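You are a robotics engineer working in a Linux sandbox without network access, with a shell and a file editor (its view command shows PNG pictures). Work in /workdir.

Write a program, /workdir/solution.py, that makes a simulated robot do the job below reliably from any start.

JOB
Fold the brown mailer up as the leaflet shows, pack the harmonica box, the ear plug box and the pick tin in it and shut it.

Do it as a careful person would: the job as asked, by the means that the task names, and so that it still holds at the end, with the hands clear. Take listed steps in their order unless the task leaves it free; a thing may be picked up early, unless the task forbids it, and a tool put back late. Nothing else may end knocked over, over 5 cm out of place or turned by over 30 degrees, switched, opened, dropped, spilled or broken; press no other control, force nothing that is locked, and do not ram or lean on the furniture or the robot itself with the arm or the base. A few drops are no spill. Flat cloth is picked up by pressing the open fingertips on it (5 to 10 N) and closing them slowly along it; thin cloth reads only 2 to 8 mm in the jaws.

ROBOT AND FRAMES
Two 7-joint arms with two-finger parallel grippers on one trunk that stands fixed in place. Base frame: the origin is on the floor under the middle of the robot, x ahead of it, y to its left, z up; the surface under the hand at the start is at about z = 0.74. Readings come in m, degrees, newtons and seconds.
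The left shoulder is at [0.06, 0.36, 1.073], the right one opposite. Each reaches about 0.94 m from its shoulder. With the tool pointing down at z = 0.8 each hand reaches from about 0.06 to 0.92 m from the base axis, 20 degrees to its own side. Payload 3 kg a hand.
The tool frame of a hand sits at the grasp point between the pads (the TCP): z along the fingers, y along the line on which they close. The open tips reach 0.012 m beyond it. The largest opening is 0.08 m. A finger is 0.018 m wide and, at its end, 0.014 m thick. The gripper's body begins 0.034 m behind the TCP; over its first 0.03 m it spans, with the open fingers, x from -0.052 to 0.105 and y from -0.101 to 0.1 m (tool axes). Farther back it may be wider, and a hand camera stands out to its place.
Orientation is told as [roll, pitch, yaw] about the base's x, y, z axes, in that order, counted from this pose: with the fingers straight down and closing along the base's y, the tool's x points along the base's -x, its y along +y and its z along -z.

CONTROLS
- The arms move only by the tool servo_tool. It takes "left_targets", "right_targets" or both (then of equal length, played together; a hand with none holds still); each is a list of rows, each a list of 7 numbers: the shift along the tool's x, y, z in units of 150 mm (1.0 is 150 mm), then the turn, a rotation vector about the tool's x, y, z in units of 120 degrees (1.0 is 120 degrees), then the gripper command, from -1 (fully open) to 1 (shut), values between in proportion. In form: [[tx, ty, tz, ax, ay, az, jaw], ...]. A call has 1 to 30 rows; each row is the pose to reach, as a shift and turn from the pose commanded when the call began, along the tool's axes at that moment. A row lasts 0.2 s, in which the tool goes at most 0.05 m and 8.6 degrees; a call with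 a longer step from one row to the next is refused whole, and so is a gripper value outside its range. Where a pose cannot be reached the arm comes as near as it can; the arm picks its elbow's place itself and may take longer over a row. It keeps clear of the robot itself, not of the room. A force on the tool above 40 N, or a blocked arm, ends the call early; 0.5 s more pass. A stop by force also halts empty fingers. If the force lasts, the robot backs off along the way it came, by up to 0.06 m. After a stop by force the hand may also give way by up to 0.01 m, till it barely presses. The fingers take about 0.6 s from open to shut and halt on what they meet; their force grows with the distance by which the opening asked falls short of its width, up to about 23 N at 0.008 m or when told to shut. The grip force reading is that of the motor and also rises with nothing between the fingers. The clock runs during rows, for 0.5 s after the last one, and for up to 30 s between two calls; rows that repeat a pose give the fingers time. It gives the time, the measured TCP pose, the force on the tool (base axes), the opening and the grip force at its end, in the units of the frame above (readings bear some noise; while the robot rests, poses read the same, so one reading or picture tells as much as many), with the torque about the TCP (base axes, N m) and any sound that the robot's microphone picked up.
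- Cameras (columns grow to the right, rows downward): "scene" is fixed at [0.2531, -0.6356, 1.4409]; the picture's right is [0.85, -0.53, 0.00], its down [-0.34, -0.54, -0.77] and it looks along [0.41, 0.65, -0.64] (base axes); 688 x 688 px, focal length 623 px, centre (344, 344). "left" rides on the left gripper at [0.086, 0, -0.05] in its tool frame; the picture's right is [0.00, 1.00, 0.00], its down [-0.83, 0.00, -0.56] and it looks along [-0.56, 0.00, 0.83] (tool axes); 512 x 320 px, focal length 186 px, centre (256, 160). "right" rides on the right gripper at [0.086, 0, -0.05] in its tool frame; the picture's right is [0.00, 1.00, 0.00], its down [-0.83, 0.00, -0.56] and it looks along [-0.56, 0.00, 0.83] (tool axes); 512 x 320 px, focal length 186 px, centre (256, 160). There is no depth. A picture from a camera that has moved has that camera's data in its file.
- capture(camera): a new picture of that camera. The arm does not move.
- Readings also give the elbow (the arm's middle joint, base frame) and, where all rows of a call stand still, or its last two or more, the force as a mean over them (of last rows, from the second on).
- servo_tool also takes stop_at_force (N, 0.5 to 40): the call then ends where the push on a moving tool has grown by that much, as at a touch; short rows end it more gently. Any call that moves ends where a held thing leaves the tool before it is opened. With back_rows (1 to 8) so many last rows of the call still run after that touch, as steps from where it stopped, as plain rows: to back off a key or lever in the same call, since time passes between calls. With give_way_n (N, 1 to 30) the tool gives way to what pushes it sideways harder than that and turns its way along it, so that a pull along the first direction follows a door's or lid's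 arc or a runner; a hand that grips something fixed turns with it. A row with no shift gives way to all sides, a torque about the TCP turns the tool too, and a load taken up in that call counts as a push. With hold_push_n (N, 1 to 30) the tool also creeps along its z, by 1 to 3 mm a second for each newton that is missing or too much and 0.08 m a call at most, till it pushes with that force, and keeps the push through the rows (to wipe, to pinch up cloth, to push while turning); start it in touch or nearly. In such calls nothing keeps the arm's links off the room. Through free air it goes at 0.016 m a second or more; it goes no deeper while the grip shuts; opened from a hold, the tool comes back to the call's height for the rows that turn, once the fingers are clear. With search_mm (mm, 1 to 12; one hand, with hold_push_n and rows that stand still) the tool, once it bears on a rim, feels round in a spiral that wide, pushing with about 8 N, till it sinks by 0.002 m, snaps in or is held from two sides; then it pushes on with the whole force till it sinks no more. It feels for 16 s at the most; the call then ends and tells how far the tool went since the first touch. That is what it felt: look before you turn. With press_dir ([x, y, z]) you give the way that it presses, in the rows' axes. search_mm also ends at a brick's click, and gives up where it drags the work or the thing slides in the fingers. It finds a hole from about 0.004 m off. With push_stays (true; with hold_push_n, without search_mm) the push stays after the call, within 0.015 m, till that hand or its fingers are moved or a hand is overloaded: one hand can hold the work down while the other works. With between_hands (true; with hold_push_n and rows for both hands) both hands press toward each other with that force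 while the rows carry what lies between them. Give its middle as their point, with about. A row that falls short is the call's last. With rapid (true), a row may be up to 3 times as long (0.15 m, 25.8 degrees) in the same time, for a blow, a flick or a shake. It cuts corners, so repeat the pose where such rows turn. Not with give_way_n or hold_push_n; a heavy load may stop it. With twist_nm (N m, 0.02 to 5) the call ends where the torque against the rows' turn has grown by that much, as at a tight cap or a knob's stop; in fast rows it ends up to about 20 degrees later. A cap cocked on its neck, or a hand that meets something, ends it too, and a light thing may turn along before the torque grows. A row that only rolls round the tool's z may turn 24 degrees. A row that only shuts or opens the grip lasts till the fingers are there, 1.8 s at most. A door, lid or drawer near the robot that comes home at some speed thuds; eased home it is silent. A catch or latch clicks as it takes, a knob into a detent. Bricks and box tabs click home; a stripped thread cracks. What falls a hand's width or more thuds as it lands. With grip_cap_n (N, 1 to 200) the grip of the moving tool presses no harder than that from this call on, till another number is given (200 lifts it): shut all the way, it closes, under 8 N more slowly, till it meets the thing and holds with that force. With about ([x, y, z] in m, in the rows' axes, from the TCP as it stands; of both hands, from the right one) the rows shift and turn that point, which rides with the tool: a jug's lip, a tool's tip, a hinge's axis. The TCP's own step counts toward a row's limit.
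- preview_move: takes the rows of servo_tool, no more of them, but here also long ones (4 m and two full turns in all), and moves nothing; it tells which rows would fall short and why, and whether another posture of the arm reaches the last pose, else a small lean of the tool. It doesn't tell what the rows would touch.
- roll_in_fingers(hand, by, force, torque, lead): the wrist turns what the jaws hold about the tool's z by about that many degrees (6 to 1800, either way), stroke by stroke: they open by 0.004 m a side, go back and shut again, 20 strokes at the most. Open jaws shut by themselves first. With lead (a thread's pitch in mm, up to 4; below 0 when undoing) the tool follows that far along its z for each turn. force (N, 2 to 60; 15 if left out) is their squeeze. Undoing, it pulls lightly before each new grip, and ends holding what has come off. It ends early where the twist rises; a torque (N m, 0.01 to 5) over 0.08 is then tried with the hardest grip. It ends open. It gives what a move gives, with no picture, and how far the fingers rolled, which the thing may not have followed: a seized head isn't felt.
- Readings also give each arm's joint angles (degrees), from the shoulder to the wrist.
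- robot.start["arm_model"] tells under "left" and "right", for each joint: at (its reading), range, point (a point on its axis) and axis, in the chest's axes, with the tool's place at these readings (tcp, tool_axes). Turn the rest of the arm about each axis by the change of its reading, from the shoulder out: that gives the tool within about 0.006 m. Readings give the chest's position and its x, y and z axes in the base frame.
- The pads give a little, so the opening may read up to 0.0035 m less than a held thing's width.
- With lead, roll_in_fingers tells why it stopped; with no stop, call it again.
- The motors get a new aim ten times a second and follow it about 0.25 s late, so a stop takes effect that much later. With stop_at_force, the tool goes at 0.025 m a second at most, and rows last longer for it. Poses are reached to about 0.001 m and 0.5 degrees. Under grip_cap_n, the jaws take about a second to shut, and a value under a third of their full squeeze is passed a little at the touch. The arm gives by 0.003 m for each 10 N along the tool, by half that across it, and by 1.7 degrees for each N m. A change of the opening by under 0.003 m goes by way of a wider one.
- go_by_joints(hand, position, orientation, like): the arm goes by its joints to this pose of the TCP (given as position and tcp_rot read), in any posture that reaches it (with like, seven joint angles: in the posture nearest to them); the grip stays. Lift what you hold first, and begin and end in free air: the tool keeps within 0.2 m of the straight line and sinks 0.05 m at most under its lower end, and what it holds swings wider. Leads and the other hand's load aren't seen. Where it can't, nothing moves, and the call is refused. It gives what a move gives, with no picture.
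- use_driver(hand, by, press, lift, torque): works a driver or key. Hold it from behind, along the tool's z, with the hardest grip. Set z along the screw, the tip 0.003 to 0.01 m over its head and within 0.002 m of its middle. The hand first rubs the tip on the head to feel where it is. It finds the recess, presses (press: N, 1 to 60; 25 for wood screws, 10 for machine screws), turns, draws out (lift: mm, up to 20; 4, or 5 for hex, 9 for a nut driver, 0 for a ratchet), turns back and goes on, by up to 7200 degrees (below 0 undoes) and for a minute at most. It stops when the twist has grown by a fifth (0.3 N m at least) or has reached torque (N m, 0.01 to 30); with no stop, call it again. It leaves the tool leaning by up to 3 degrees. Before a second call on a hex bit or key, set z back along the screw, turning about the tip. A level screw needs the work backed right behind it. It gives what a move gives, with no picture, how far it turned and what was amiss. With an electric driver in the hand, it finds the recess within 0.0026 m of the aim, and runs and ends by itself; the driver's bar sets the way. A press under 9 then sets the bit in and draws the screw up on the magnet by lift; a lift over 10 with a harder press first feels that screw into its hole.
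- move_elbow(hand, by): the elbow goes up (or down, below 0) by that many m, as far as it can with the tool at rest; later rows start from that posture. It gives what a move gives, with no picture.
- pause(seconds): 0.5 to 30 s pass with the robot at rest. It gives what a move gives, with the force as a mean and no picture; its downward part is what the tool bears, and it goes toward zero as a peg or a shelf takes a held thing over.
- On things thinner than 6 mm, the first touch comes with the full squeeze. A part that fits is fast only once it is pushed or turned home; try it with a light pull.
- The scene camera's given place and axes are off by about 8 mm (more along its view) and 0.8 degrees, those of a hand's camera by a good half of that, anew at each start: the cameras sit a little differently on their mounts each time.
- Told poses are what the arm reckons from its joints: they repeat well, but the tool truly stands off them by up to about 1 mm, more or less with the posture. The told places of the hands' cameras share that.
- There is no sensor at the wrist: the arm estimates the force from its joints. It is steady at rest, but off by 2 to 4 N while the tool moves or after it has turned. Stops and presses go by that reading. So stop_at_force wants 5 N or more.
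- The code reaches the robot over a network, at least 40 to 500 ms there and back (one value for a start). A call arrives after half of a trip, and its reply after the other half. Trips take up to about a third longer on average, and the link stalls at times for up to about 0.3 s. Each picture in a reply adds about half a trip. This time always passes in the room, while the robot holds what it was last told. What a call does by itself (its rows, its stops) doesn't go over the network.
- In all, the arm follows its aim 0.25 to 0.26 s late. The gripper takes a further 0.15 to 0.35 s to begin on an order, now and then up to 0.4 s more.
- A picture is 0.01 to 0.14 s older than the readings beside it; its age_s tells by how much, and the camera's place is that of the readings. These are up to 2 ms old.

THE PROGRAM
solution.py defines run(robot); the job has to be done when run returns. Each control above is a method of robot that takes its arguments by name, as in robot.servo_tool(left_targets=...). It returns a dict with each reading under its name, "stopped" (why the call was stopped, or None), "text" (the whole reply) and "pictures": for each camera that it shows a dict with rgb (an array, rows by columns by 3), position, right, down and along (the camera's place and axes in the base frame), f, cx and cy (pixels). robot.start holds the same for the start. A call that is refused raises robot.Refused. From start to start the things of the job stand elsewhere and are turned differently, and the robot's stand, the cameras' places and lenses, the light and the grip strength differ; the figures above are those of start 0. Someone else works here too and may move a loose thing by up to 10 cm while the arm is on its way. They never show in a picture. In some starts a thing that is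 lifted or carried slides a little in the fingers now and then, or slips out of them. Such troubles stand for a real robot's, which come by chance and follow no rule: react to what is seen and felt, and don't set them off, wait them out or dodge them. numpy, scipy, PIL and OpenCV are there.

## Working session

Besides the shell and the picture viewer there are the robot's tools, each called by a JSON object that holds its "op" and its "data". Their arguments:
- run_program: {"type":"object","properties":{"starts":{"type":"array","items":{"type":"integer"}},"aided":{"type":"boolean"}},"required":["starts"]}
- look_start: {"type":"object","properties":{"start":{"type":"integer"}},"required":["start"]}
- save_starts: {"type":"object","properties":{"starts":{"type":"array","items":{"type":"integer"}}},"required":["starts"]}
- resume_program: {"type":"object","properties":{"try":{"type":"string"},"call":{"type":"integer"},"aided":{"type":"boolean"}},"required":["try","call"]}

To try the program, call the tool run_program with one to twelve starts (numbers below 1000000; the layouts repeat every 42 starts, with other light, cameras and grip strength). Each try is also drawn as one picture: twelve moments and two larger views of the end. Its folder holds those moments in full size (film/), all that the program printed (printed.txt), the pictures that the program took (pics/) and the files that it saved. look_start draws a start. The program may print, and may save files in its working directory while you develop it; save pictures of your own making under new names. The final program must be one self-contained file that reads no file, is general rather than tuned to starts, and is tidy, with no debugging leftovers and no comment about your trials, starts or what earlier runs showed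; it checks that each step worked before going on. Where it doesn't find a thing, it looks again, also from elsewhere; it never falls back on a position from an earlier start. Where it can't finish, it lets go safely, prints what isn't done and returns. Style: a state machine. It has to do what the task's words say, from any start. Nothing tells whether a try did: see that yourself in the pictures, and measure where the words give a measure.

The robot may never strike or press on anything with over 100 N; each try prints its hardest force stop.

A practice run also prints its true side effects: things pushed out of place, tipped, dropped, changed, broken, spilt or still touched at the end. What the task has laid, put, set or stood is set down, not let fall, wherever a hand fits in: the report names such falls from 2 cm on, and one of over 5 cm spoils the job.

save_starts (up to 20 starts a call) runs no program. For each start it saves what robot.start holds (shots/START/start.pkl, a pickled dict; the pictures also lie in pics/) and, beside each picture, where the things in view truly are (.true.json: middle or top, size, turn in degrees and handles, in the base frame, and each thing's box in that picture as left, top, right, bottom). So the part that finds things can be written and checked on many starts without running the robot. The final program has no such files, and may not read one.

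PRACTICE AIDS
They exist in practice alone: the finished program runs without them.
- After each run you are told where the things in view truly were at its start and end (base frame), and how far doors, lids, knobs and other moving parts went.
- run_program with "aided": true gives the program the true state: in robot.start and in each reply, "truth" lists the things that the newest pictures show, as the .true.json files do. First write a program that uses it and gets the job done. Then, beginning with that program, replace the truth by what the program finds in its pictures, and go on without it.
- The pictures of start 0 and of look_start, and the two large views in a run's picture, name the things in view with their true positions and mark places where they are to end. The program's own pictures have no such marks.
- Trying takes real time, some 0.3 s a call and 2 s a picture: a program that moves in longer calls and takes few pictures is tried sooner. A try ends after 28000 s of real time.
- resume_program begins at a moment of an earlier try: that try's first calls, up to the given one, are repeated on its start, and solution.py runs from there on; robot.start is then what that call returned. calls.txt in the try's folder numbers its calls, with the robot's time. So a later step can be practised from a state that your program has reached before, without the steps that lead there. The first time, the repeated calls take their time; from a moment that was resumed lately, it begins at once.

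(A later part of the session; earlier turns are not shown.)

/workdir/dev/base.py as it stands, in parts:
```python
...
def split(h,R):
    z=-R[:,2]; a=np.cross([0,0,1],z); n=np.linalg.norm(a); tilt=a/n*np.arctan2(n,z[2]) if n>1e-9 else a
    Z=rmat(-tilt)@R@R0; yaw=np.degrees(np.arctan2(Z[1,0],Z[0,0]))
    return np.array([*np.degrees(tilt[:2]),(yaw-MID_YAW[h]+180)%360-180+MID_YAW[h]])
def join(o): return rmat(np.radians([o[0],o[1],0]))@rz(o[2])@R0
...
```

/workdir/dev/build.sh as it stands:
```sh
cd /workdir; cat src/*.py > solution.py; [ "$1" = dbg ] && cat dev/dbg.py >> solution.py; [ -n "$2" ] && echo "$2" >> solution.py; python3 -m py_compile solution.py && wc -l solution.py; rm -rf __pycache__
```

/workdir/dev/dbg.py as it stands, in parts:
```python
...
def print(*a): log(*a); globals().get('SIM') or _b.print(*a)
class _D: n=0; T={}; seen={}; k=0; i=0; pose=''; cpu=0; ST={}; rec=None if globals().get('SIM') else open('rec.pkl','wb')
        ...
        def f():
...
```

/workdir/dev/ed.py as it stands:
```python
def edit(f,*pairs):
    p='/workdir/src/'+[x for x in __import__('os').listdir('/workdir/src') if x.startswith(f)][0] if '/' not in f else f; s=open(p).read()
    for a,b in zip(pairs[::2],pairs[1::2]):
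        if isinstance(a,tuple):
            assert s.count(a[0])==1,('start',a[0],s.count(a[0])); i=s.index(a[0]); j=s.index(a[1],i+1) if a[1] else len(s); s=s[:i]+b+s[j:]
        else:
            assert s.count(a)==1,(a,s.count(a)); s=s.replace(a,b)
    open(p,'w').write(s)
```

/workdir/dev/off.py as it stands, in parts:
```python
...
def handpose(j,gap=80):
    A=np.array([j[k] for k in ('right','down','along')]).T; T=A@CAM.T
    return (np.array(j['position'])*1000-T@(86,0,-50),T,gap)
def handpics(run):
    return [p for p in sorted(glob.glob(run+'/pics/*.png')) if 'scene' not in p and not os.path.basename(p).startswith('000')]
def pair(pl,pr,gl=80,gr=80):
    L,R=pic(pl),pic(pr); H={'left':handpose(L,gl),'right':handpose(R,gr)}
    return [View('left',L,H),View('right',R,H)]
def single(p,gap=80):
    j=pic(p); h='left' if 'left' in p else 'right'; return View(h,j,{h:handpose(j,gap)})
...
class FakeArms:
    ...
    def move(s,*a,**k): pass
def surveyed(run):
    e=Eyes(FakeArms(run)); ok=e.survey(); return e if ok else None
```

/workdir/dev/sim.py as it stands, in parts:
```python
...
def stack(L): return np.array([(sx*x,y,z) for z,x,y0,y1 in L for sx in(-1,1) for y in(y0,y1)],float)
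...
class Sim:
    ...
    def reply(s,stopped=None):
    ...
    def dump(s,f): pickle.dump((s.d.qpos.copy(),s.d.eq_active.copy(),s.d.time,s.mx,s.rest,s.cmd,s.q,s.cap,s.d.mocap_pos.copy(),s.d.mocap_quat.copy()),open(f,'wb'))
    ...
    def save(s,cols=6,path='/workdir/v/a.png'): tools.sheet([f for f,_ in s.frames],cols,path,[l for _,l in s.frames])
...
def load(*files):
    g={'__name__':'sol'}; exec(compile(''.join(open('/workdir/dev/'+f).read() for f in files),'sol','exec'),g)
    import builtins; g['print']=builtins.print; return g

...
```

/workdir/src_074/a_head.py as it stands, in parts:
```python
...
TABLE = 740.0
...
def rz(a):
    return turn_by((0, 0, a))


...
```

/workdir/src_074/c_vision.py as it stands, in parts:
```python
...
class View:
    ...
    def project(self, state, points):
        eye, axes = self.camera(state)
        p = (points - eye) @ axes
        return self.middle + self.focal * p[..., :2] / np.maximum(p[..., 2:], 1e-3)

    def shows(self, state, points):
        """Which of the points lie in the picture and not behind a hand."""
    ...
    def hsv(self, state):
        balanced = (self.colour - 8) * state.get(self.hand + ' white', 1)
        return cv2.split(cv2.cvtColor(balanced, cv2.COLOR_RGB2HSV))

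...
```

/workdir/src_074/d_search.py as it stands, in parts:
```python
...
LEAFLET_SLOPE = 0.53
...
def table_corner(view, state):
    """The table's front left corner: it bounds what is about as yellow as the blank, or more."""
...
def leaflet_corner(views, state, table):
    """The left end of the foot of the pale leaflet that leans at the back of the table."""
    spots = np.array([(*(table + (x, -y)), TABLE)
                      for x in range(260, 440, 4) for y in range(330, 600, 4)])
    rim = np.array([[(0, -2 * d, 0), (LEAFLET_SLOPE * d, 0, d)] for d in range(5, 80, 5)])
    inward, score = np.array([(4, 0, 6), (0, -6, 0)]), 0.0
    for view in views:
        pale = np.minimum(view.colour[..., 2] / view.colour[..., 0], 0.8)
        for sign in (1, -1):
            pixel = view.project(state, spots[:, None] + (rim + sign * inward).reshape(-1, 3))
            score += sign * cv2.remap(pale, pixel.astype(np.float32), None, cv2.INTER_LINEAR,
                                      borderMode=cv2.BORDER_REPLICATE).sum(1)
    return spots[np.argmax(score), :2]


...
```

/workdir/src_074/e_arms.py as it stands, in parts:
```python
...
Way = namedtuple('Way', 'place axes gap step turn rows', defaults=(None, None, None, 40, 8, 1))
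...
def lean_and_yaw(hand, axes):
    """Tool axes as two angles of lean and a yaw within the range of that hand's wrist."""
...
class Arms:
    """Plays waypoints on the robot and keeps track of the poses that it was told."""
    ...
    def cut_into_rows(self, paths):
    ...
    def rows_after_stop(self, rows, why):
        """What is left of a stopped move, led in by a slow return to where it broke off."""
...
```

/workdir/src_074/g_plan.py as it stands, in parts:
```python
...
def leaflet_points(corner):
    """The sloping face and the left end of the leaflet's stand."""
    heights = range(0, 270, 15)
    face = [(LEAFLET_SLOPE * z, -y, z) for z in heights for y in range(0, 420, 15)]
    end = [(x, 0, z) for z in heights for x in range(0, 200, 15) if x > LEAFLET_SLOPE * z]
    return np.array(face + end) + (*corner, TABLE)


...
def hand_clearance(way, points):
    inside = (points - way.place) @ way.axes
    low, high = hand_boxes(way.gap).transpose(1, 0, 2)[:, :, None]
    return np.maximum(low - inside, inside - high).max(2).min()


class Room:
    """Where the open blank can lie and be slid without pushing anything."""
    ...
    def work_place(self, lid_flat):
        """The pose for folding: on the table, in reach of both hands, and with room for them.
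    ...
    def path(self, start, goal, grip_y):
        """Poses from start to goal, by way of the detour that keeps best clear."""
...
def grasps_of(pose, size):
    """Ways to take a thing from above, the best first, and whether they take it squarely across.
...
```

{"op": "resume_program", "data": {"try": "074_start271", "call": 138}}

```text
start 271: the program ran to its end; ended at 353 s after 2 calls; force stops 0; side effects: mailer front is still touched; mailer left inner is still touched; picture: runs/077_start271/film.png
truly, at the start (base frame, m): brown mailer middle [0.442, 0.202, 0.741], turned -86.0 degrees; harmonica box middle [0.482, -0.132, 0.751], turned -141.0 degrees; brown mailer inside top [0.446, 0.203, 0.743], turned -86.0 degrees; ear plug box middle [0.372, -0.117, 0.749], turned 46.0 degrees; pick tin middle [0.594, -0.089, 0.748], turned 37.0 degrees; mailer leaflet middle [0.746, -0.233, 0.873], turned -91.0 degrees; folded blue baby shirt middle [0.495, -0.295, 0.77], turned -89.0 degrees; brown mailer left back ear middle [0.519, 0.314, 0.741], turned to 0.0 degrees (shut 90.0, open 0.0); folded grey baby shirt middle [0.503, -0.292, 0.75], turned -91.0 degrees; brown mailer back wall middle [0.528, 0.208, 0.741], turned to -0.0 degrees (shut 90.0, open 0.0); brown mailer left outer wall middle [0.434, 0.327, 0.741], turned to -0.0 degrees (shut 90.0, open 0.0); brown mailer left lid wing middle [0.603, 0.317, 0.741], turned to 0.0 degrees (shut 90.0, open 0.0); brown mailer left wall top middle [0.431, 0.367, 0.741], turned to -0.0 degrees (shut 90.0, open 0.0); brown mailer lid middle [0.611, 0.214, 0.741], turned to -0.0 degrees (shut 90.0, open 0.0); brown mailer left inner wall middle [0.429, 0.406, 0.741], turned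 to -0.0 degrees (shut 90.0, open 0.0); brown mailer left front ear middle [0.351, 0.303, 0.741], turned to -0.0 degrees (shut 90.0, open 0.0)
truly, at the end (base frame, m): brown mailer middle [0.464, 0.312, 0.742], turned -91.0 degrees; harmonica box middle [0.482, -0.132, 0.751], turned -141.0 degrees; ear plug box middle [0.372, -0.117, 0.749], turned 46.0 degrees; pick tin middle [0.594, -0.089, 0.748], turned 37.0 degrees; brown mailer left inner wall middle [0.466, 0.393, 0.781], turned to 108.1 degrees (shut 90.0, open 0.0); brown mailer left outer wall middle [0.466, 0.401, 0.778], turned to 89.8 degrees (shut 90.0, open 0.0); brown mailer left wall top middle [0.466, 0.397, 0.816], turned to 69.5 degrees (shut 90.0, open 0.0); brown mailer left front ear middle [0.438, 0.398, 0.777], turned to 89.5 degrees (shut 90.0, open 0.0); brown mailer left back ear middle [0.496, 0.397, 0.778], turned to 89.4 degrees (shut 90.0, open 0.0); brown mailer right front ear middle [0.435, 0.227, 0.777], turned to 87.0 degrees (shut 90.0, open 0.0); brown mailer front wall middle [0.415, 0.313, 0.778], turned to 89.8 degrees (shut 90.0, open 0.0); brown mailer right back ear middle [0.493, 0.224, 0.778], turned to 81.7 degrees (shut 90.0, open 0.0); brown mailer left lid wing middle [0.526, 0.415, 0.86], turned to -1.2 degrees (shut 90.0, open 0.0); brown mailer right outer wall middle [0.462, 0.187, 0.742], turned to 0.5 degrees (shut 90.0, open 0.0); brown mailer back wall middle [0.517, 0.311, 0.778], turned to 84.8 degrees (shut 90.0, open 0.0); brown mailer lid middle [0.523, 0.311, 0.862], turned to 1.0 degrees (shut 90.0, open 0.0)
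truly, parts that move: brown mailer left back ear turns from 90 (shut) to 0 (open) degrees: 0 at the start, 0 to 89.4 on the way, 89.4 at the end; brown mailer back wall turns from 90 (shut) to 0 (open) degrees: -0 at the start, -0 to 84.8 on the way, 84.8 at the end; brown mailer left outer wall turns from 90 (shut) to 0 (open) degrees: -0 at the start, -0 to 89.8 on the way, 89.8 at the end; brown mailer left lid wing turns from 90 (shut) to 0 (open) degrees: 0 at the start, -1.2 to 0 on the way, -1.2 at the end; brown mailer left wall top turns from 90 (shut) to 0 (open) degrees: -0 at the start, -0 to 72.7 on the way, 69.5 at the end; brown mailer lid turns from 90 (shut) to 0 (open) degrees: -0 at the start, -0 to 1 on the way, 1 at the end; brown mailer left inner wall turns from 90 (shut) to 0 (open) degrees: -0 at the start, -0 to 108.1 on the way, 108.1 at the end; brown mailer left front ear turns from 90 (shut) to 0 (open) degrees: -0 at the start, -0 to 89.5 on the way, 89.5 at the end
STOP stopped in row 3 (left hand): the held thing left the tool; the commanded pose is now the measured one
{'left_position': [0.4585, 0.3972, 0.7934], 'left_tcp_rot': [-0.1, 0.0, -1.1], 'left_wrist_force': [-1.1, -1.4, -0.1], 'left_moment': [0.04, -0.28, -0.11], 'left_grip_width': 0.0117, 'left_grasp_force': 0.1} [2.0, 3.7, -3.8]
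[]
```

{"op": "resume_program", "data": {"try": "074_start271", "call": 139}}

```text
start 271: the program ran to its end; ended at 356 s after 2 calls; force stops 1, the hardest at 40 N; side effects: mailer front is still touched; mailer left side is still touched; mailer left inner is still touched; picture: runs/078_start271/film.png
truly, at the start (base frame, m): brown mailer middle [0.442, 0.202, 0.741], turned -86.0 degrees; harmonica box middle [0.482, -0.132, 0.751], turned -141.0 degrees; brown mailer inside top [0.446, 0.203, 0.743], turned -86.0 degrees; ear plug box middle [0.372, -0.117, 0.749], turned 46.0 degrees; pick tin middle [0.594, -0.089, 0.748], turned 37.0 degrees; mailer leaflet middle [0.746, -0.233, 0.873], turned -91.0 degrees; folded blue baby shirt middle [0.495, -0.295, 0.77], turned -89.0 degrees; brown mailer left back ear middle [0.519, 0.314, 0.741], turned to 0.0 degrees (shut 90.0, open 0.0); folded grey baby shirt middle [0.503, -0.292, 0.75], turned -91.0 degrees; brown mailer back wall middle [0.528, 0.208, 0.741], turned to -0.0 degrees (shut 90.0, open 0.0); brown mailer left outer wall middle [0.434, 0.327, 0.741], turned to -0.0 degrees (shut 90.0, open 0.0); brown mailer left lid wing middle [0.603, 0.317, 0.741], turned to 0.0 degrees (shut 90.0, open 0.0); brown mailer left wall top middle [0.431, 0.367, 0.741], turned to -0.0 degrees (shut 90.0, open 0.0); brown mailer lid middle [0.611, 0.214, 0.741], turned to -0.0 degrees (shut 90.0, open 0.0); brown mailer left inner wall middle [0.429, 0.406, 0.741], turned to -0.0 degrees (shut 90.0, open 0.0); brown mailer left front ear middle [0.351, 0.303, 0.741], turned to -0.0 degrees (shut 90.0, open 0.0)
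truly, at the end (base frame, m): brown mailer middle [0.465, 0.313, 0.742], turned -91.0 degrees; harmonica box middle [0.482, -0.132, 0.751], turned -141.0 degrees; brown mailer inside top [0.469, 0.313, 0.743], turned -91.0 degrees; ear plug box middle [0.372, -0.117, 0.749], turned 46.0 degrees; pick tin middle [0.594, -0.089, 0.748], turned 37.0 degrees; brown mailer left wall top middle [0.466, 0.398, 0.816], turned to 67.7 degrees (shut 90.0, open 0.0); brown mailer left inner wall middle [0.466, 0.395, 0.782], turned to 112.3 degrees (shut 90.0, open 0.0); brown mailer left outer wall middle [0.466, 0.402, 0.778], turned to 90.1 degrees (shut 90.0, open 0.0); brown mailer left front ear middle [0.438, 0.399, 0.777], turned to 89.6 degrees (shut 90.0, open 0.0); brown mailer right front ear middle [0.435, 0.228, 0.777], turned to 87.0 degrees (shut 90.0, open 0.0); brown mailer left back ear middle [0.497, 0.398, 0.778], turned to 89.6 degrees (shut 90.0, open 0.0); brown mailer front wall middle [0.415, 0.314, 0.778], turned to 89.0 degrees (shut 90.0, open 0.0); brown mailer right back ear middle [0.494, 0.225, 0.778], turned to 81.7 degrees (shut 90.0, open 0.0); brown mailer left lid wing middle [0.527, 0.416, 0.86], turned to -1.2 degrees (shut 90.0, open 0.0); brown mailer right outer wall middle [0.462, 0.188, 0.742], turned to 0.4 degrees (shut 90.0, open 0.0); brown mailer back wall middle [0.517, 0.312, 0.778], turned to 84.4 degrees (shut 90.0, open 0.0)
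truly, parts that move: brown mailer left back ear turns from 90 (shut) to 0 (open) degrees: 0 at the start, 0 to 89.6 on the way, 89.6 at the end; brown mailer back wall turns from 90 (shut) to 0 (open) degrees: -0 at the start, -0 to 84.8 on the way, 84.4 at the end; brown mailer left outer wall turns from 90 (shut) to 0 (open) degrees: -0 at the start, -0 to 90.1 on the way, 90.1 at the end; brown mailer left lid wing turns from 90 (shut) to 0 (open) degrees: 0 at the start, -1.2 to 0 on the way, -1.2 at the end; brown mailer left wall top turns from 90 (shut) to 0 (open) degrees: -0 at the start, -0 to 72.7 on the way, 67.7 at the end; brown mailer lid turns from 90 (shut) to 0 (open) degrees: -0 at the start, -0 to 1 on the way, 1 at the end; brown mailer left inner wall turns from 90 (shut) to 0 (open) degrees: -0 at the start, -0 to 112.3 on the way, 112.3 at the end; brown mailer left front ear turns from 90 (shut) to 0 (open) degrees: -0 at the start, -0 to 89.6 on the way, 89.6 at the end
STOP stopped in row 13 (right hand): the force on the tool passed its limit at 40 N (the readings are from after the stop); the commanded pose is now the measured one
{'left_position': [0.4589, 0.3985, 0.7989], 'left_tcp_rot': [-0.1, -0.1, -1.2], 'left_wrist_force': [-1.6, -0.4, -0.5], 'left_moment': [-0.01, -0.34, -0.14], 'left_grip_width': 0.009, 'left_grasp_force': 40.9} [-0.8, 4.0, -2.3]
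[]
```

```bash
cd /workdir && sh dev/build.sh
```

```text
1776 solution.py
```

```bash
cd /workdir && cat > tmp/e1.py <<'E'
from ed import edit
edit('e_', "        rows, stops = self.cut_into_rows(paths), 0\n", "        rows, stops = self.cut_into_rows(paths), []\n",
"""                rows, stops = self.rows_after_stop(rows, reply['stopped']), stops + 1
""", """                rows = self.rows_after_stop(rows, reply['stopped'])
                stops.append(reply['stopped'])
""",
"""                if stops > (2 if 'force' in reply['stopped'] else 5):
""", """                if len(stops) > 8 or sum('force' in why for why in stops) > 2:
""")
E
dev/py tmp/e1.py; sh dev/build.sh; cat > tmp/lf.py <<'E'
from off import *
np.set_printoptions(precision=1,suppress=True,linewidth=200)
run='runs/074_start293'; e=surveyed(run); print(e.table_corner,e.leaflet,{k:v.pose for k,v in e.things.items()})
true=np.array([745,-206])+(rz(-1)@(-96.5,210,0))[:2]; print('true corner',true)
r=Room(e); print('work',r.work_place(True),r.work_place(False)); L=leaflet_points(true)
print([(os.path.basename(p)[:3],round(c)) for p in handpics(run) if (c:=hand_clearance(Way(*handpose(json.load(open(p[:-4]+'.json')))),L))<45])
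ly=e.things['pick tin']
for g,sq in grasps_of(*ly): print(sq,g.gap,lean_and_yaw('right',g.axes),round(hand_clearance(g,leaflet_points(e.leaflet))),round(hand_clearance(g,L)))
E
dev/py tmp/lf.py; ls runs/074_start293/film; dev/py -c "
from PIL import Image; import glob, numpy as np, cv2
F=sorted(glob.glob('runs/074_start293/film/*.png')); I=[np.array(Image.open(f).convert('L')).astype(np.float32) for f in F]; h,w=I[0].shape; print(h,w)
b=(slice(int(.1*h),int(.3*h)),slice(int(.75*w),int(.98*w)))
print([(f[-9:-4],np.round(cv2.phaseCorrelate(I[1][b],i[b])[0],1).tolist()) for f,i in zip(F,I)])"
```

```text
1777 solution.py
[304. 480.] [628.  46.] {'ear plug box': array([357.9,  17.2,  38.2]), 'pick tin': array([630.9,  72.4,  44. ]), 'harmonica box': array([496.7, -88.3, 158.9])}
true corner [652.2   5.7]
work [475. 362.   0.] [475. 362.   0.]
[('289', 0), ('291', -10)]
True 61 [ 0. -0. 44.] -22 -13
True 49 [ 0. -0. 44.] -22 -13
False 73 [  0.  -0. 134.] 1 -11
False 80 [ 0. -0. 66.] -23 3
False 80 [ 0. -0. 22.] -17 -5
00_0s.png
01_21s.png
02_65s.png
03_90s.png
04_122s.png
05_160s.png
06_238s.png
07_295s.png
08_369s.png
09_457s.png
10_636s.png
11_737s.png
400 640
[('00_0s', [-0.0, -0.1]), ('1_21s', [0.0, -0.0]), ('2_65s', [-0.0, 0.0]), ('3_90s', [-0.0, 0.0]), ('_122s', [-0.0, 0.0]), ('_160s', [0.0, 0.0]), ('_238s', [0.0, 0.0]), ('_295s', [-0.0, 0.0]), ('_369s', [0.0, -0.0]), ('_457s', [0.0, 0.0]), ('_636s', [0.0, 0.0]), ('_737s', [-0.0, -0.1])]
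```

```bash
cd /workdir
cat > tmp/lf2.py <<'E'
from off import *
run='runs/074_start293'; e=surveyed(run); P=handpics(run); V=pair(P[0],P[1])+[single(run+'/pics/291_right.png')]; o=[]
for v in V:
    im=v.rgb.copy()
    for c,col in ((e.leaflet,(255,0,0)),((652,6),(0,200,0))):
        q=v.project(e.state,np.array([(0,-150,0),(0,0,0),(0.53*80,0,80)])+(*c,TABLE)); cv2.polylines(im,[np.clip(q,-2000,2000).astype(np.int32)],False,col,1)
    o.append(im)
Image.fromarray(np.hstack(o)).save('tmp/lf2.png')
E
dev/py tmp/lf2.py
```

```text
(no output)
```

View /workdir/tmp/lf2.png

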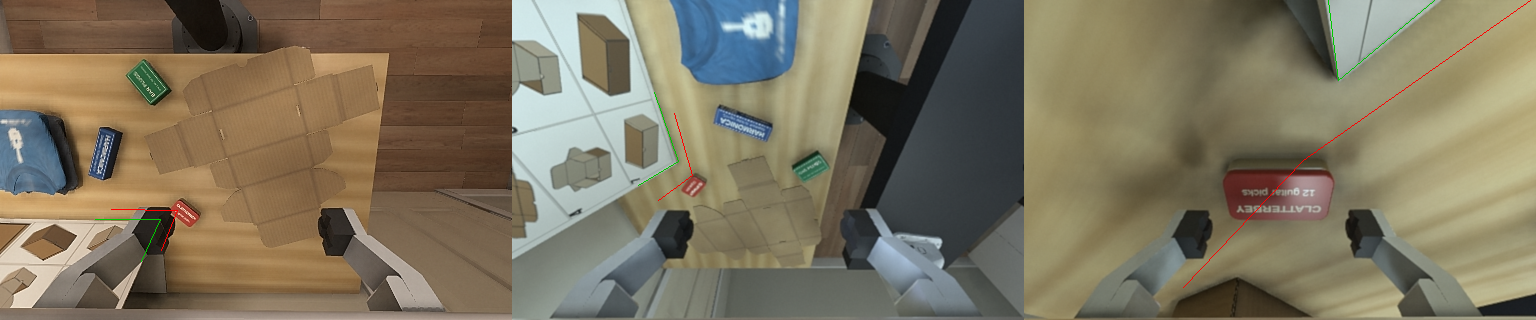

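```bash
cd /workdir && cat > tmp/e1.py <<'E'
from ed import edit
edit('d_', """    rim = np.array([[(0, -2 * d, 0), (LEAFLET_SLOPE * d, 0, d)] for d in range(5, 80, 5)])
    inward, score = np.array([(4, 0, 6), (0, -6, 0)]), 0.0
    for view in views:
        pale = np.minimum(view.colour[..., 2] / view.colour[..., 0], 0.8)
        for sign in (1, -1):
            pixel = view.project(state, spots[:, None] + (rim + sign * inward).reshape(-1, 3))
            score += sign * cv2.remap(pale, pixel.astype(np.float32), None, cv2.INTER_LINEAR,
                                      borderMode=cv2.BORDER_REPLICATE).sum(1)
    return spots[np.argmax(score), :2]
""", """    rims = spots[:, None, None] + [[(0, -2 * d, 0), (LEAFLET_SLOPE * d, 0, d)]
                                   for d in range(5, 80, 5)]
    inward, score = np.array([(4, 0, 6), (0, -6, 0)]), 0.0
    sides = np.stack([rims - inward, rims + inward]).reshape(2, len(spots), -1, 3)
    for view in views:
        saturation = view.hsv(state)[1].clip(0.2, 0.45)
        outside, inside = (cv2.remap(saturation, pixel, None, cv2.INTER_LINEAR)
                           for pixel in view.project(state, sides).astype(np.float32))
        seen = view.shows(state, sides.reshape(-1, 3)).reshape(sides.shape[:3]).all(0)
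        score += ((outside - inside) * seen).sum(1)
    return spots[np.argmax(score), :2]
""")
E
dev/py tmp/e1.py; cat > tmp/lf3.py <<'E'
from off import *
import pickle, time, multiprocessing as mp
np.set_printoptions(precision=0,suppress=True,linewidth=200)
OLD={}; exec(''.join(open(f).read() for f in sorted(glob.glob('/workdir/src_074/*.py'))),OLD)
D=pickle.load(open('tmp/surveys.pkl','rb')); TR={41:np.array([652,6.])}
for f in glob.glob('shots/*/pics/000_scene.true.json'):
    j=json.load(open(f))
    for t in (j if isinstance(j,list) else j['things']):
        if t['name']=='mailer leaflet': TR[int(f.split('/')[1])%42]=np.array(t['centre'][:2])*1000+(rz(t['yaw']+90)@(-96.5,210,0))[:2]
def sv(run): e=surveyed(run); return dict(state=e.state,corner=e.table_corner,leaflet=e.leaflet,things={k:v.pose for k,v in e.things.items()})
def one(run):
    st=D[run]['state']; P=handpics(run); V=pair(P[0],P[1]); c=table_corner(V[0],st); t0=time.process_time(); b=leaflet_corner(V,st,c); dt=time.process_time()-t0
    return c,OLD['leaflet_corner'](V,st,c),b,dt
if __name__=='__main__':
    new=[r for r in sorted(glob.glob('runs/07[34]*')) if r not in D]; D.update(zip(new,mp.Pool().map(sv,new)))
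    R=dict(zip(D,mp.Pool().map(one,list(D))))
    for r,(c,a,b,_) in R.items(): D[r].update(corner=c,leaflet=b)
    pickle.dump(D,open('tmp/surveys.pkl','wb'))
    for i,nm in ((1,'old'),(2,'new')):
        E={r:v[i]-TR[k] for r,v in R.items() if (k:=int(r.split('start')[1])%42) in TR}; n=np.linalg.norm(list(E.values()),axis=1)
        print(nm,len(E),'mean',np.mean(list(E.values()),0),'pct',np.percentile(n,[50,90,100]),[(r[5:],e.round().tolist()) for r,e in E.items() if np.linalg.norm(e)>12][:8])
    print(max(v[3] for v in R.values()))
E
time dev/py tmp/lf3.py
```

```text
old 59 mean [-0.  4.] pct [ 4.  7. 47.] [('074_start293', [-24.0, 40.0])]
new 59 mean [1. 3.] pct [ 4.  7. 13.] [('066_start219', [10.0, 9.0])]
0.6000055020000019
real	1m12.808s
user	2m4.494s
sys	0m5.734s
```

```bash
cd /workdir
cat >> tmp/lf3.py <<'E'
    print('differ',[(r[5:],(v[2]-v[1]).tolist()) for r,v in R.items() if np.linalg.norm(v[2]-v[1])>9],len(R))
E
dev/py tmp/lf3.py | tail -1; dev/py tmp/mc.py 700 | tail -9 | cut -c1-200; sh dev/build.sh; awk 'length>100' solution.py | wc -l
```

```text
differ [('074_start285', [-8.0, -8.0]), ('074_start287', [-8.0, -8.0]), ('074_start293', [24.0, -40.0])] 85
569 pick tin [-47. -40.  84.] leaf 19 harm [-48. -61.  -7.] [-16, -16, -1, -10, -13, -10]
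588 harmonica box [ -57. -129.   69.] leaf -1 harm [ 0.  0. 69.] [-5, -5, -6, -1]
ear plug box [('P', 680), ('mP', 20)]
pick tin [('P', 442), ('mP', 256), ('mmmP', 1), ('(-1)mP', 1)]
harmonica box [('P', 695), ('mP', 4), ('(-1)mP', 1)]
bad [] 0.5983374109999957
1779 solution.py
0
```

{"op": "run_program", "data": {"starts": [313,335,253,257,258,259,261,262,264,266,272,274]}}

```text
start 313: the program ran to its end; ended at 637 s after 286 calls; force stops 0; side effects: none; picture: runs/079_start313/film.png
truly, at the start (base frame, m): brown mailer middle [0.442, 0.202, 0.741], turned -86.0 degrees; harmonica box middle [0.482, -0.132, 0.751], turned -141.0 degrees; brown mailer inside top [0.446, 0.203, 0.743], turned -86.0 degrees; ear plug box middle [0.372, -0.117, 0.749], turned 46.0 degrees; pick tin middle [0.594, -0.089, 0.748], turned 37.0 degrees; mailer leaflet middle [0.746, -0.233, 0.873], turned -91.0 degrees; brown mailer back wall middle [0.528, 0.208, 0.741], turned to -0.0 degrees (shut 90.0, open 0.0); brown mailer left back ear middle [0.519, 0.314, 0.741], turned to 0.0 degrees (shut 90.0, open 0.0); brown mailer left outer wall middle [0.434, 0.327, 0.741], turned to -0.0 degrees (shut 90.0, open 0.0); brown mailer lid middle [0.611, 0.214, 0.741], turned to -0.0 degrees (shut 90.0, open 0.0); brown mailer left lid wing middle [0.603, 0.317, 0.741], turned to 0.0 degrees (shut 90.0, open 0.0); brown mailer left wall top middle [0.431, 0.367, 0.741], turned to -0.0 degrees (shut 90.0, open 0.0); folded blue baby shirt middle [0.495, -0.295, 0.77], turned -89.0 degrees; brown mailer right back ear middle [0.533, 0.102, 0.741], turned to 0.0 degrees (shut 90.0, open 0.0); brown mailer front wall middle [0.357, 0.197, 0.741], turned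 to -0.0 degrees (shut 90.0, open 0.0); brown mailer left front ear middle [0.351, 0.303, 0.741], turned to -0.0 degrees (shut 90.0, open 0.0)
truly, at the end (base frame, m): brown mailer middle [0.479, 0.203, 0.741], turned -4.0 degrees; brown mailer lid middle [0.479, 0.203, 0.812], turned to 91.7 degrees (shut 90.0, open 0.0); brown mailer left wall top middle [0.394, 0.209, 0.815], turned to 82.0 degrees (shut 90.0, open 0.0); brown mailer back wall middle [0.482, 0.251, 0.778], turned to 90.9 degrees (shut 90.0, open 0.0); brown mailer right wall top middle [0.564, 0.197, 0.815], turned to 80.9 degrees (shut 90.0, open 0.0); brown mailer left lid wing middle [0.404, 0.211, 0.786], turned to 93.5 degrees (shut 90.0, open 0.0); brown mailer left inner wall middle [0.398, 0.208, 0.78], turned to 97.4 degrees (shut 90.0, open 0.0); brown mailer left outer wall middle [0.391, 0.209, 0.778], turned to 89.7 degrees (shut 90.0, open 0.0); brown mailer right inner wall middle [0.56, 0.197, 0.78], turned to 98.4 degrees (shut 90.0, open 0.0); brown mailer right outer wall middle [0.567, 0.197, 0.778], turned to 89.7 degrees (shut 90.0, open 0.0); brown mailer left front ear middle [0.392, 0.181, 0.777], turned to 89.4 degrees (shut 90.0, open 0.0); brown mailer tuck flap middle [0.476, 0.156, 0.777], turned to 88.0 degrees (shut 90.0, open 0.0); brown mailer front wall middle [0.476, 0.153, 0.778], turned to 89.4 degrees (shut 90.0, open 0.0); folded blue baby shirt middle [0.495, -0.295, 0.77], turned -89.0 degrees; folded grey baby shirt middle [0.503, -0.292, 0.75], turned -91.0 degrees; mailer leaflet middle [0.746, -0.233, 0.873], turned -91.0 degrees
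truly, parts that move: brown mailer back wall turns from 90 (shut) to 0 (open) degrees: -0 at the start, -0 to 151.7 on the way, 90.9 at the end; brown mailer left back ear turns from 90 (shut) to 0 (open) degrees: 0 at the start, -41 to 141.1 on the way, 89.4 at the end; brown mailer left outer wall turns from 90 (shut) to 0 (open) degrees: -0 at the start, -0.4 to 90.3 on the way, 89.7 at the end; brown mailer lid turns from 90 (shut) to 0 (open) degrees: -0 at the start, -114.2 to 91.9 on the way, 91.7 at the end; brown mailer left lid wing turns from 90 (shut) to 0 (open) degrees: 0 at the start, -1.5 to 159 on the way, 93.5 at the end; brown mailer left wall top turns from 90 (shut) to 0 (open) degrees: -0 at the start, -2.9 to 94.5 on the way, 82 at the end; brown mailer right back ear turns from 90 (shut) to 0 (open) degrees: 0 at the start, -41 to 137.4 on the way, 89.4 at the end; brown mailer front wall turns from 90 (shut) to 0 (open) degrees: -0 at the start, -0 to 116.6 on the way, 89.4 at the end
The mailer is folded, packed and shut.

start 335: the program ran to its end; ended at 678 s after 299 calls; force stops 0; side effects: none; picture: runs/079_start335/film.png
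truly, at the start (base frame, m): brown mailer middle [0.432, 0.231, 0.741], turned -73.0 degrees; harmonica box middle [0.495, -0.09, 0.751], turned -22.0 degrees; brown mailer inside top [0.436, 0.232, 0.743], turned -73.0 degrees; pick tin middle [0.627, 0.067, 0.748], turned 48.0 degrees; brown mailer left back ear middle [0.481, 0.357, 0.741], turned to 0.0 degrees (shut 90.0, open 0.0); brown mailer left wall top middle [0.384, 0.389, 0.741], turned to 0.0 degrees (shut 90.0, open 0.0); brown mailer left inner wall middle [0.373, 0.426, 0.741], turned to 0.0 degrees (shut 90.0, open 0.0); brown mailer left outer wall middle [0.396, 0.351, 0.741], turned to -0.0 degrees (shut 90.0, open 0.0); mailer leaflet middle [0.745, -0.206, 0.873], turned -91.0 degrees; brown mailer left lid wing middle [0.563, 0.379, 0.741], turned to 0.0 degrees (shut 90.0, open 0.0); folded blue baby shirt middle [0.495, -0.245, 0.77], turned -89.0 degrees; brown mailer back wall middle [0.514, 0.256, 0.741], turned to -0.0 degrees (shut 90.0, open 0.0); brown mailer left front ear middle [0.321, 0.309, 0.741], turned to -0.0 degrees (shut 90.0, open 0.0); folded grey baby shirt middle [0.503, -0.242, 0.75], turned -91.0 degrees; brown mailer lid middle [0.594, 0.28, 0.741], turned to -0.0 degrees (shut 90.0, open 0.0); brown mailer tuck flap middle [0.671, 0.303, 0.741], turned to -0.0 degrees (shut 90.0, open 0.0)
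truly, at the end (base frame, m): brown mailer lid middle [0.481, 0.246, 0.812], turned to 91.9 degrees (shut 90.0, open 0.0); brown mailer left wall top middle [0.396, 0.251, 0.815], turned to 86.1 degrees (shut 90.0, open 0.0); brown mailer back wall middle [0.485, 0.294, 0.778], turned to 90.8 degrees (shut 90.0, open 0.0); brown mailer right wall top middle [0.566, 0.24, 0.815], turned to 82.1 degrees (shut 90.0, open 0.0); brown mailer left inner wall middle [0.4, 0.251, 0.779], turned to 93.3 degrees (shut 90.0, open 0.0); brown mailer left outer wall middle [0.393, 0.252, 0.778], turned to 89.6 degrees (shut 90.0, open 0.0); folded blue baby shirt middle [0.495, -0.245, 0.77], turned -89.0 degrees; brown mailer right inner wall middle [0.563, 0.24, 0.78], turned to 97.3 degrees (shut 90.0, open 0.0); brown mailer right outer wall middle [0.57, 0.24, 0.778], turned to 89.7 degrees (shut 90.0, open 0.0); brown mailer tuck flap middle [0.478, 0.199, 0.777], turned to 87.7 degrees (shut 90.0, open 0.0); brown mailer front wall middle [0.478, 0.196, 0.778], turned to 89.6 degrees (shut 90.0, open 0.0); folded grey baby shirt middle [0.503, -0.242, 0.75], turned -91.0 degrees; mailer leaflet middle [0.745, -0.206, 0.873], turned -91.0 degrees
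truly, parts that move: brown mailer left back ear turns from 90 (shut) to 0 (open) degrees: 0 at the start, -49 to 139.6 on the way, 89.4 at the end; brown mailer left wall top turns from 90 (shut) to 0 (open) degrees: 0 at the start, -3.2 to 98.3 on the way, 86.1 at the end; brown mailer left inner wall turns from 90 (shut) to 0 (open) degrees: 0 at the start, -3 to 100.8 on the way, 93.3 at the end; brown mailer left outer wall turns from 90 (shut) to 0 (open) degrees: -0 at the start, -3.2 to 90.3 on the way, 89.6 at the end; brown mailer left lid wing turns from 90 (shut) to 0 (open) degrees: 0 at the start, -1.7 to 159.2 on the way, 93.3 at the end; brown mailer back wall turns from 90 (shut) to 0 (open) degrees: -0 at the start, -0 to 153.7 on the way, 90.8 at the end; brown mailer left front ear turns from 90 (shut) to 0 (open) degrees: -0 at the start, -0 to 147.3 on the way, 89.4 at the end; brown mailer lid turns from 90 (shut) to 0 (open) degrees: -0 at the start, -113.2 to 92 on the way, 91.9 at the end
The mailer is folded, packed and shut.

start 253: the program ran to its end; ended at 642 s after 288 calls; force stops 0; side effects: none; picture: runs/079_start253/film.png
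truly, at the start (base frame, m): brown mailer middle [0.528, 0.211, 0.741], turned -94.0 degrees; harmonica box middle [0.567, -0.143, 0.751], turned -15.0 degrees; brown mailer inside top [0.532, 0.211, 0.743], turned -94.0 degrees; ear plug box middle [0.426, -0.072, 0.749], turned 8.0 degrees; pick tin middle [0.629, 0.036, 0.748], turned 16.0 degrees; brown mailer right inner wall middle [0.514, 0.008, 0.741], turned to 0.0 degrees (shut 90.0, open 0.0); brown mailer right wall top middle [0.517, 0.046, 0.741], turned to 0.0 degrees (shut 90.0, open 0.0); folded blue baby shirt middle [0.545, -0.295, 0.77], turned -89.0 degrees; brown mailer left wall top middle [0.539, 0.375, 0.741], turned to -0.0 degrees (shut 90.0, open 0.0); brown mailer left inner wall middle [0.542, 0.414, 0.741], turned to -0.0 degrees (shut 90.0, open 0.0); brown mailer left outer wall middle [0.536, 0.336, 0.741], turned to -0.0 degrees (shut 90.0, open 0.0); folded grey baby shirt middle [0.553, -0.292, 0.75], turned -91.0 degrees; brown mailer right outer wall middle [0.519, 0.086, 0.741], turned to -0.0 degrees (shut 90.0, open 0.0); brown mailer left back ear middle [0.619, 0.311, 0.741], turned to 0.0 degrees (shut 90.0, open 0.0); brown mailer left front ear middle [0.451, 0.323, 0.741], turned to -0.0 degrees (shut 90.0, open 0.0); brown mailer right back ear middle [0.604, 0.099, 0.741], turned to 0.0 degrees (shut 90.0, open 0.0)
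truly, at the end (base frame, m): brown mailer lid middle [0.48, 0.214, 0.812], turned to 92.2 degrees (shut 90.0, open 0.0); brown mailer left wall top middle [0.395, 0.22, 0.815], turned to 80.4 degrees (shut 90.0, open 0.0); brown mailer back wall middle [0.484, 0.262, 0.778], turned to 90.6 degrees (shut 90.0, open 0.0); brown mailer right wall top middle [0.565, 0.206, 0.815], turned to 80.5 degrees (shut 90.0, open 0.0); brown mailer left inner wall middle [0.399, 0.22, 0.78], turned to 98.9 degrees (shut 90.0, open 0.0); brown mailer left outer wall middle [0.392, 0.22, 0.778], turned to 89.7 degrees (shut 90.0, open 0.0); brown mailer right inner wall middle [0.561, 0.207, 0.78], turned to 98.9 degrees (shut 90.0, open 0.0); brown mailer right outer wall middle [0.568, 0.206, 0.778], turned to 89.7 degrees (shut 90.0, open 0.0); brown mailer front wall middle [0.476, 0.164, 0.778], turned to 89.8 degrees (shut 90.0, open 0.0); folded blue baby shirt middle [0.545, -0.295, 0.77], turned -89.0 degrees; folded grey baby shirt middle [0.553, -0.292, 0.75], turned -91.0 degrees; mailer leaflet middle [0.799, -0.225, 0.873], turned -90.0 degrees
truly, parts that move: brown mailer right inner wall turns from 90 (shut) to 0 (open) degrees: 0 at the start, -1.5 to 111.2 on the way, 98.9 at the end; brown mailer right wall top turns from 90 (shut) to 0 (open) degrees: 0 at the start, -1.6 to 95.4 on the way, 80.5 at the end; brown mailer left wall top turns from 90 (shut) to 0 (open) degrees: -0 at the start, -3.4 to 94.4 on the way, 80.4 at the end; brown mailer left inner wall turns from 90 (shut) to 0 (open) degrees: -0 at the start, -3.4 to 110.9 on the way, 98.9 at the end; brown mailer left outer wall turns from 90 (shut) to 0 (open) degrees: -0 at the start, -2.6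 to 90.3 on the way, 89.7 at the end; brown mailer right outer wall turns from 90 (shut) to 0 (open) degrees: -0 at the start, -2.9 to 90.3 on the way, 89.7 at the end; brown mailer left back ear turns from 90 (shut) to 0 (open) degrees: 0 at the start, -41.2 to 141 on the way, 89.4 at the end; brown mailer left front ear turns from 90 (shut) to 0 (open) degrees: -0 at the start, -0 to 150.1 on the way, 89.4 at the end
The mailer is folded, packed and shut.

start 257: the program ran to its end; ended at 842 s after 337 calls; force stops 0; side effects: none; picture: runs/079_start257/film.png
truly, at the start (base frame, m): brown mailer middle [0.601, 0.226, 0.741], turned 20.0 degrees; harmonica box middle [0.469, 0.011, 0.751], turned 160.0 degrees; brown mailer inside top [0.6, 0.23, 0.743], turned 20.0 degrees; ear plug box middle [0.364, -0.002, 0.749], turned 67.0 degrees; pick tin middle [0.568, 0.006, 0.748], turned 112.0 degrees; brown mailer tuck flap middle [0.516, 0.461, 0.741], turned to -0.0 degrees (shut 90.0, open 0.0); brown mailer lid middle [0.544, 0.385, 0.741], turned to -0.0 degrees (shut 90.0, open 0.0); mailer leaflet middle [0.729, -0.205, 0.873], turned -92.0 degrees; brown mailer right lid wing middle [0.641, 0.419, 0.741], turned to 0.0 degrees (shut 90.0, open 0.0); brown mailer back wall middle [0.572, 0.307, 0.741], turned to -0.0 degrees (shut 90.0, open 0.0); brown mailer left lid wing middle [0.446, 0.349, 0.741], turned to 0.0 degrees (shut 90.0, open 0.0); brown mailer right back ear middle [0.673, 0.341, 0.741], turned to 0.0 degrees (shut 90.0, open 0.0); folded blue baby shirt middle [0.495, -0.195, 0.77], turned -89.0 degrees; brown mailer left back ear middle [0.472, 0.269, 0.741], turned to 0.0 degrees (shut 90.0, open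 0.0); folded grey baby shirt middle [0.503, -0.192, 0.75], turned -91.0 degrees; brown mailer right outer wall middle [0.719, 0.268, 0.741], turned to -0.0 degrees (shut 90.0, open 0.0)
truly, at the end (base frame, m): brown mailer middle [0.478, 0.203, 0.741], turned -5.0 degrees; brown mailer lid middle [0.478, 0.204, 0.812], turned to 91.9 degrees (shut 90.0, open 0.0); brown mailer left wall top middle [0.393, 0.21, 0.815], turned to 83.4 degrees (shut 90.0, open 0.0); brown mailer back wall middle [0.481, 0.251, 0.778], turned to 90.9 degrees (shut 90.0, open 0.0); brown mailer right wall top middle [0.562, 0.196, 0.815], turned to 82.4 degrees (shut 90.0, open 0.0); brown mailer left lid wing middle [0.403, 0.212, 0.786], turned to 93.8 degrees (shut 90.0, open 0.0); folded blue baby shirt middle [0.495, -0.195, 0.77], turned -89.0 degrees; brown mailer left inner wall middle [0.396, 0.21, 0.78], turned to 96.0 degrees (shut 90.0, open 0.0); brown mailer left outer wall middle [0.389, 0.21, 0.778], turned to 89.7 degrees (shut 90.0, open 0.0); brown mailer right inner wall middle [0.559, 0.197, 0.78], turned to 97.0 degrees (shut 90.0, open 0.0); brown mailer right outer wall middle [0.566, 0.196, 0.778], turned to 89.7 degrees (shut 90.0, open 0.0); folded grey baby shirt middle [0.503, -0.192, 0.75], turned -91.0 degrees; brown mailer left front ear middle [0.39, 0.182, 0.777], turned to 89.4 degrees (shut 90.0, open 0.0); brown mailer tuck flap middle [0.474, 0.157, 0.777], turned to 87.8 degrees (shut 90.0, open 0.0); brown mailer front wall middle [0.474, 0.154, 0.778], turned to 89.4 degrees (shut 90.0, open 0.0); mailer leaflet middle [0.729, -0.205, 0.873], turned -92.0 degrees
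truly, parts that move: brown mailer tuck flap turns from 90 (shut) to 0 (open) degrees: -0 at the start, -0 to 128.5 on the way, 87.8 at the end; brown mailer lid turns from 90 (shut) to 0 (open) degrees: -0 at the start, -113.3 to 91.9 on the way, 91.9 at the end; brown mailer right lid wing turns from 90 (shut) to 0 (open) degrees: 0 at the start, -1.5 to 158.1 on the way, 93 at the end; brown mailer back wall turns from 90 (shut) to 0 (open) degrees: -0 at the start, -0 to 151.5 on the way, 90.9 at the end; brown mailer left lid wing turns from 90 (shut) to 0 (open) degrees: 0 at the start, -1.5 to 159 on the way, 93.8 at the end; brown mailer right back ear turns from 90 (shut) to 0 (open) degrees: 0 at the start, -40.2 to 138 on the way, 89.4 at the end; brown mailer left back ear turns from 90 (shut) to 0 (open) degrees: 0 at the start, -40.2 to 144.6 on the way, 89.4 at the end; brown mailer right outer wall turns from 90 (shut) to 0 (open) degrees: -0 at the start, -1.9 to 90.3 on the way, 89.7 at the end
The mailer is folded, packed and shut.

start 258: the program ran to its end; ended at 738 s after 302 calls; force stops 0; side effects: none; picture: runs/079_start258/film.png
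truly, at the start (base frame, m): brown mailer middle [0.496, 0.014, 0.741], turned -73.0 degrees; harmonica box middle [0.347, -0.28, 0.751], turned 94.0 degrees; brown mailer inside top [0.5, 0.015, 0.743], turned -73.0 degrees; ear plug box middle [0.353, -0.172, 0.749], turned -97.0 degrees; pick tin middle [0.604, -0.243, 0.748], turned 113.0 degrees; folded blue baby shirt middle [0.495, -0.395, 0.77], turned -89.0 degrees; folded grey baby shirt middle [0.503, -0.392, 0.75], turned -91.0 degrees; brown mailer right inner wall middle [0.555, -0.181, 0.741], turned to 0.0 degrees (shut 90.0, open 0.0); brown mailer right wall top middle [0.544, -0.144, 0.741], turned to 0.0 degrees (shut 90.0, open 0.0); brown mailer right front ear middle [0.446, -0.112, 0.741], turned to -0.0 degrees (shut 90.0, open 0.0); brown mailer right outer wall middle [0.532, -0.106, 0.741], turned to -0.0 degrees (shut 90.0, open 0.0); mailer leaflet middle [0.747, -0.312, 0.873], turned -91.0 degrees; brown mailer left front ear middle [0.384, 0.091, 0.741], turned to -0.0 degrees (shut 90.0, open 0.0); brown mailer front wall middle [0.414, -0.011, 0.741], turned to -0.0 degrees (shut 90.0, open 0.0); brown mailer left outer wall middle [0.459, 0.134, 0.741], turned to -0.0 degrees (shut 90.0, open 0.0); brown mailer left wall top middle [0.448, 0.172, 0.741], turned to 0.0 degrees (shut 90.0, open 0.0)
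truly, at the end (base frame, m): brown mailer lid middle [0.479, 0.204, 0.812], turned to 92.0 degrees (shut 90.0, open 0.0); brown mailer left wall top middle [0.394, 0.209, 0.815], turned to 83.9 degrees (shut 90.0, open 0.0); brown mailer back wall middle [0.483, 0.251, 0.778], turned to 90.7 degrees (shut 90.0, open 0.0); brown mailer right wall top middle [0.564, 0.197, 0.815], turned to 80.5 degrees (shut 90.0, open 0.0); brown mailer left inner wall middle [0.398, 0.209, 0.78], turned to 95.5 degrees (shut 90.0, open 0.0); brown mailer left outer wall middle [0.391, 0.21, 0.778], turned to 89.7 degrees (shut 90.0, open 0.0); brown mailer right inner wall middle [0.56, 0.197, 0.78], turned to 98.9 degrees (shut 90.0, open 0.0); brown mailer right outer wall middle [0.567, 0.196, 0.778], turned to 89.7 degrees (shut 90.0, open 0.0); brown mailer tuck flap middle [0.476, 0.157, 0.777], turned to 87.6 degrees (shut 90.0, open 0.0); brown mailer front wall middle [0.475, 0.154, 0.778], turned to 89.6 degrees (shut 90.0, open 0.0); folded blue baby shirt middle [0.495, -0.395, 0.77], turned -89.0 degrees; folded grey baby shirt middle [0.503, -0.392, 0.75], turned -91.0 degrees; mailer leaflet middle [0.747, -0.312, 0.873], turned -91.0 degrees
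truly, parts that move: brown mailer right inner wall turns from 90 (shut) to 0 (open) degrees: 0 at the start, -1.2 to 110.9 on the way, 98.9 at the end; brown mailer right wall top turns from 90 (shut) to 0 (open) degrees: 0 at the start, -0.3 to 95.8 on the way, 80.5 at the end; brown mailer right front ear turns from 90 (shut) to 0 (open) degrees: -0 at the start, -0 to 147 on the way, 89.4 at the end; brown mailer right outer wall turns from 90 (shut) to 0 (open) degrees: -0 at the start, -2.2 to 90.3 on the way, 89.7 at the end; brown mailer left front ear turns from 90 (shut) to 0 (open) degrees: -0 at the start, -0 to 147 on the way, 89.4 at the end; brown mailer front wall turns from 90 (shut) to 0 (open) degrees: -0 at the start, -0 to 117.8 on the way, 89.6 at the end; brown mailer left outer wall turns from 90 (shut) to 0 (open) degrees: -0 at the start, -3.3 to 90.3 on the way, 89.7 at the end; brown mailer left wall top turns from 90 (shut) to 0 (open) degrees: 0 at the start, -3.8 to 96.4 on the way, 83.9 at the end
The mailer is folded, packed and shut.

start 259: the program ran to its end; ended at 708 s after 299 calls; force stops 0; side effects: none; picture: runs/079_start259/film.png
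truly, at the start (base frame, m): brown mailer middle [0.61, 0.136, 0.741], turned -91.0 degrees; harmonica box middle [0.559, -0.185, 0.751], turned -11.0 degrees; brown mailer inside top [0.614, 0.136, 0.743], turned -91.0 degrees; ear plug box middle [0.47, -0.102, 0.749], turned 80.0 degrees; pick tin middle [0.672, -0.17, 0.748], turned -82.0 degrees; brown mailer left wall top middle [0.612, 0.301, 0.741], turned to 0.0 degrees (shut 90.0, open 0.0); brown mailer left outer wall middle [0.612, 0.261, 0.741], turned to -0.0 degrees (shut 90.0, open 0.0); brown mailer left inner wall middle [0.612, 0.34, 0.741], turned to 0.0 degrees (shut 90.0, open 0.0); brown mailer left front ear middle [0.527, 0.243, 0.741], turned to -0.0 degrees (shut 90.0, open 0.0); brown mailer left back ear middle [0.695, 0.242, 0.741], turned to 0.0 degrees (shut 90.0, open 0.0); brown mailer front wall middle [0.525, 0.137, 0.741], turned to -0.0 degrees (shut 90.0, open 0.0); brown mailer back wall middle [0.696, 0.135, 0.741], turned to -0.0 degrees (shut 90.0, open 0.0); brown mailer left lid wing middle [0.78, 0.238, 0.741], turned to 0.0 degrees (shut 90.0, open 0.0); brown mailer lid middle [0.78, 0.134, 0.741], turned to -0.0 degrees (shut 90.0, open 0.0); brown mailer right front ear middle [0.526, 0.03, 0.741], turned to -0.0 degrees (shut 90.0, open 0.0); folded blue baby shirt middle [0.595, -0.345, 0.77], turned -89.0 degrees
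truly, at the end (base frame, m): brown mailer middle [0.509, 0.202, 0.741], turned -4.0 degrees; brown mailer lid middle [0.509, 0.203, 0.812], turned to 92.2 degrees (shut 90.0, open 0.0); brown mailer left wall top middle [0.424, 0.208, 0.815], turned to 82.3 degrees (shut 90.0, open 0.0); brown mailer back wall middle [0.513, 0.251, 0.778], turned to 90.6 degrees (shut 90.0, open 0.0); brown mailer right wall top middle [0.594, 0.196, 0.815], turned to 81.4 degrees (shut 90.0, open 0.0); brown mailer left inner wall middle [0.428, 0.208, 0.78], turned to 97.1 degrees (shut 90.0, open 0.0); brown mailer left outer wall middle [0.421, 0.208, 0.778], turned to 89.7 degrees (shut 90.0, open 0.0); brown mailer right inner wall middle [0.59, 0.196, 0.78], turned to 98.0 degrees (shut 90.0, open 0.0); brown mailer right outer wall middle [0.598, 0.196, 0.778], turned to 89.7 degrees (shut 90.0, open 0.0); brown mailer tuck flap middle [0.506, 0.156, 0.777], turned to 87.4 degrees (shut 90.0, open 0.0); brown mailer left front ear middle [0.422, 0.181, 0.777], turned to 89.4 degrees (shut 90.0, open 0.0); brown mailer front wall middle [0.506, 0.153, 0.778], turned to 89.8 degrees (shut 90.0, open 0.0); folded blue baby shirt middle [0.595, -0.345, 0.77], turned -89.0 degrees; folded grey baby shirt middle [0.603, -0.342, 0.75], turned -91.0 degrees; mailer leaflet middle [0.825, -0.285, 0.873], turned -89.0 degrees
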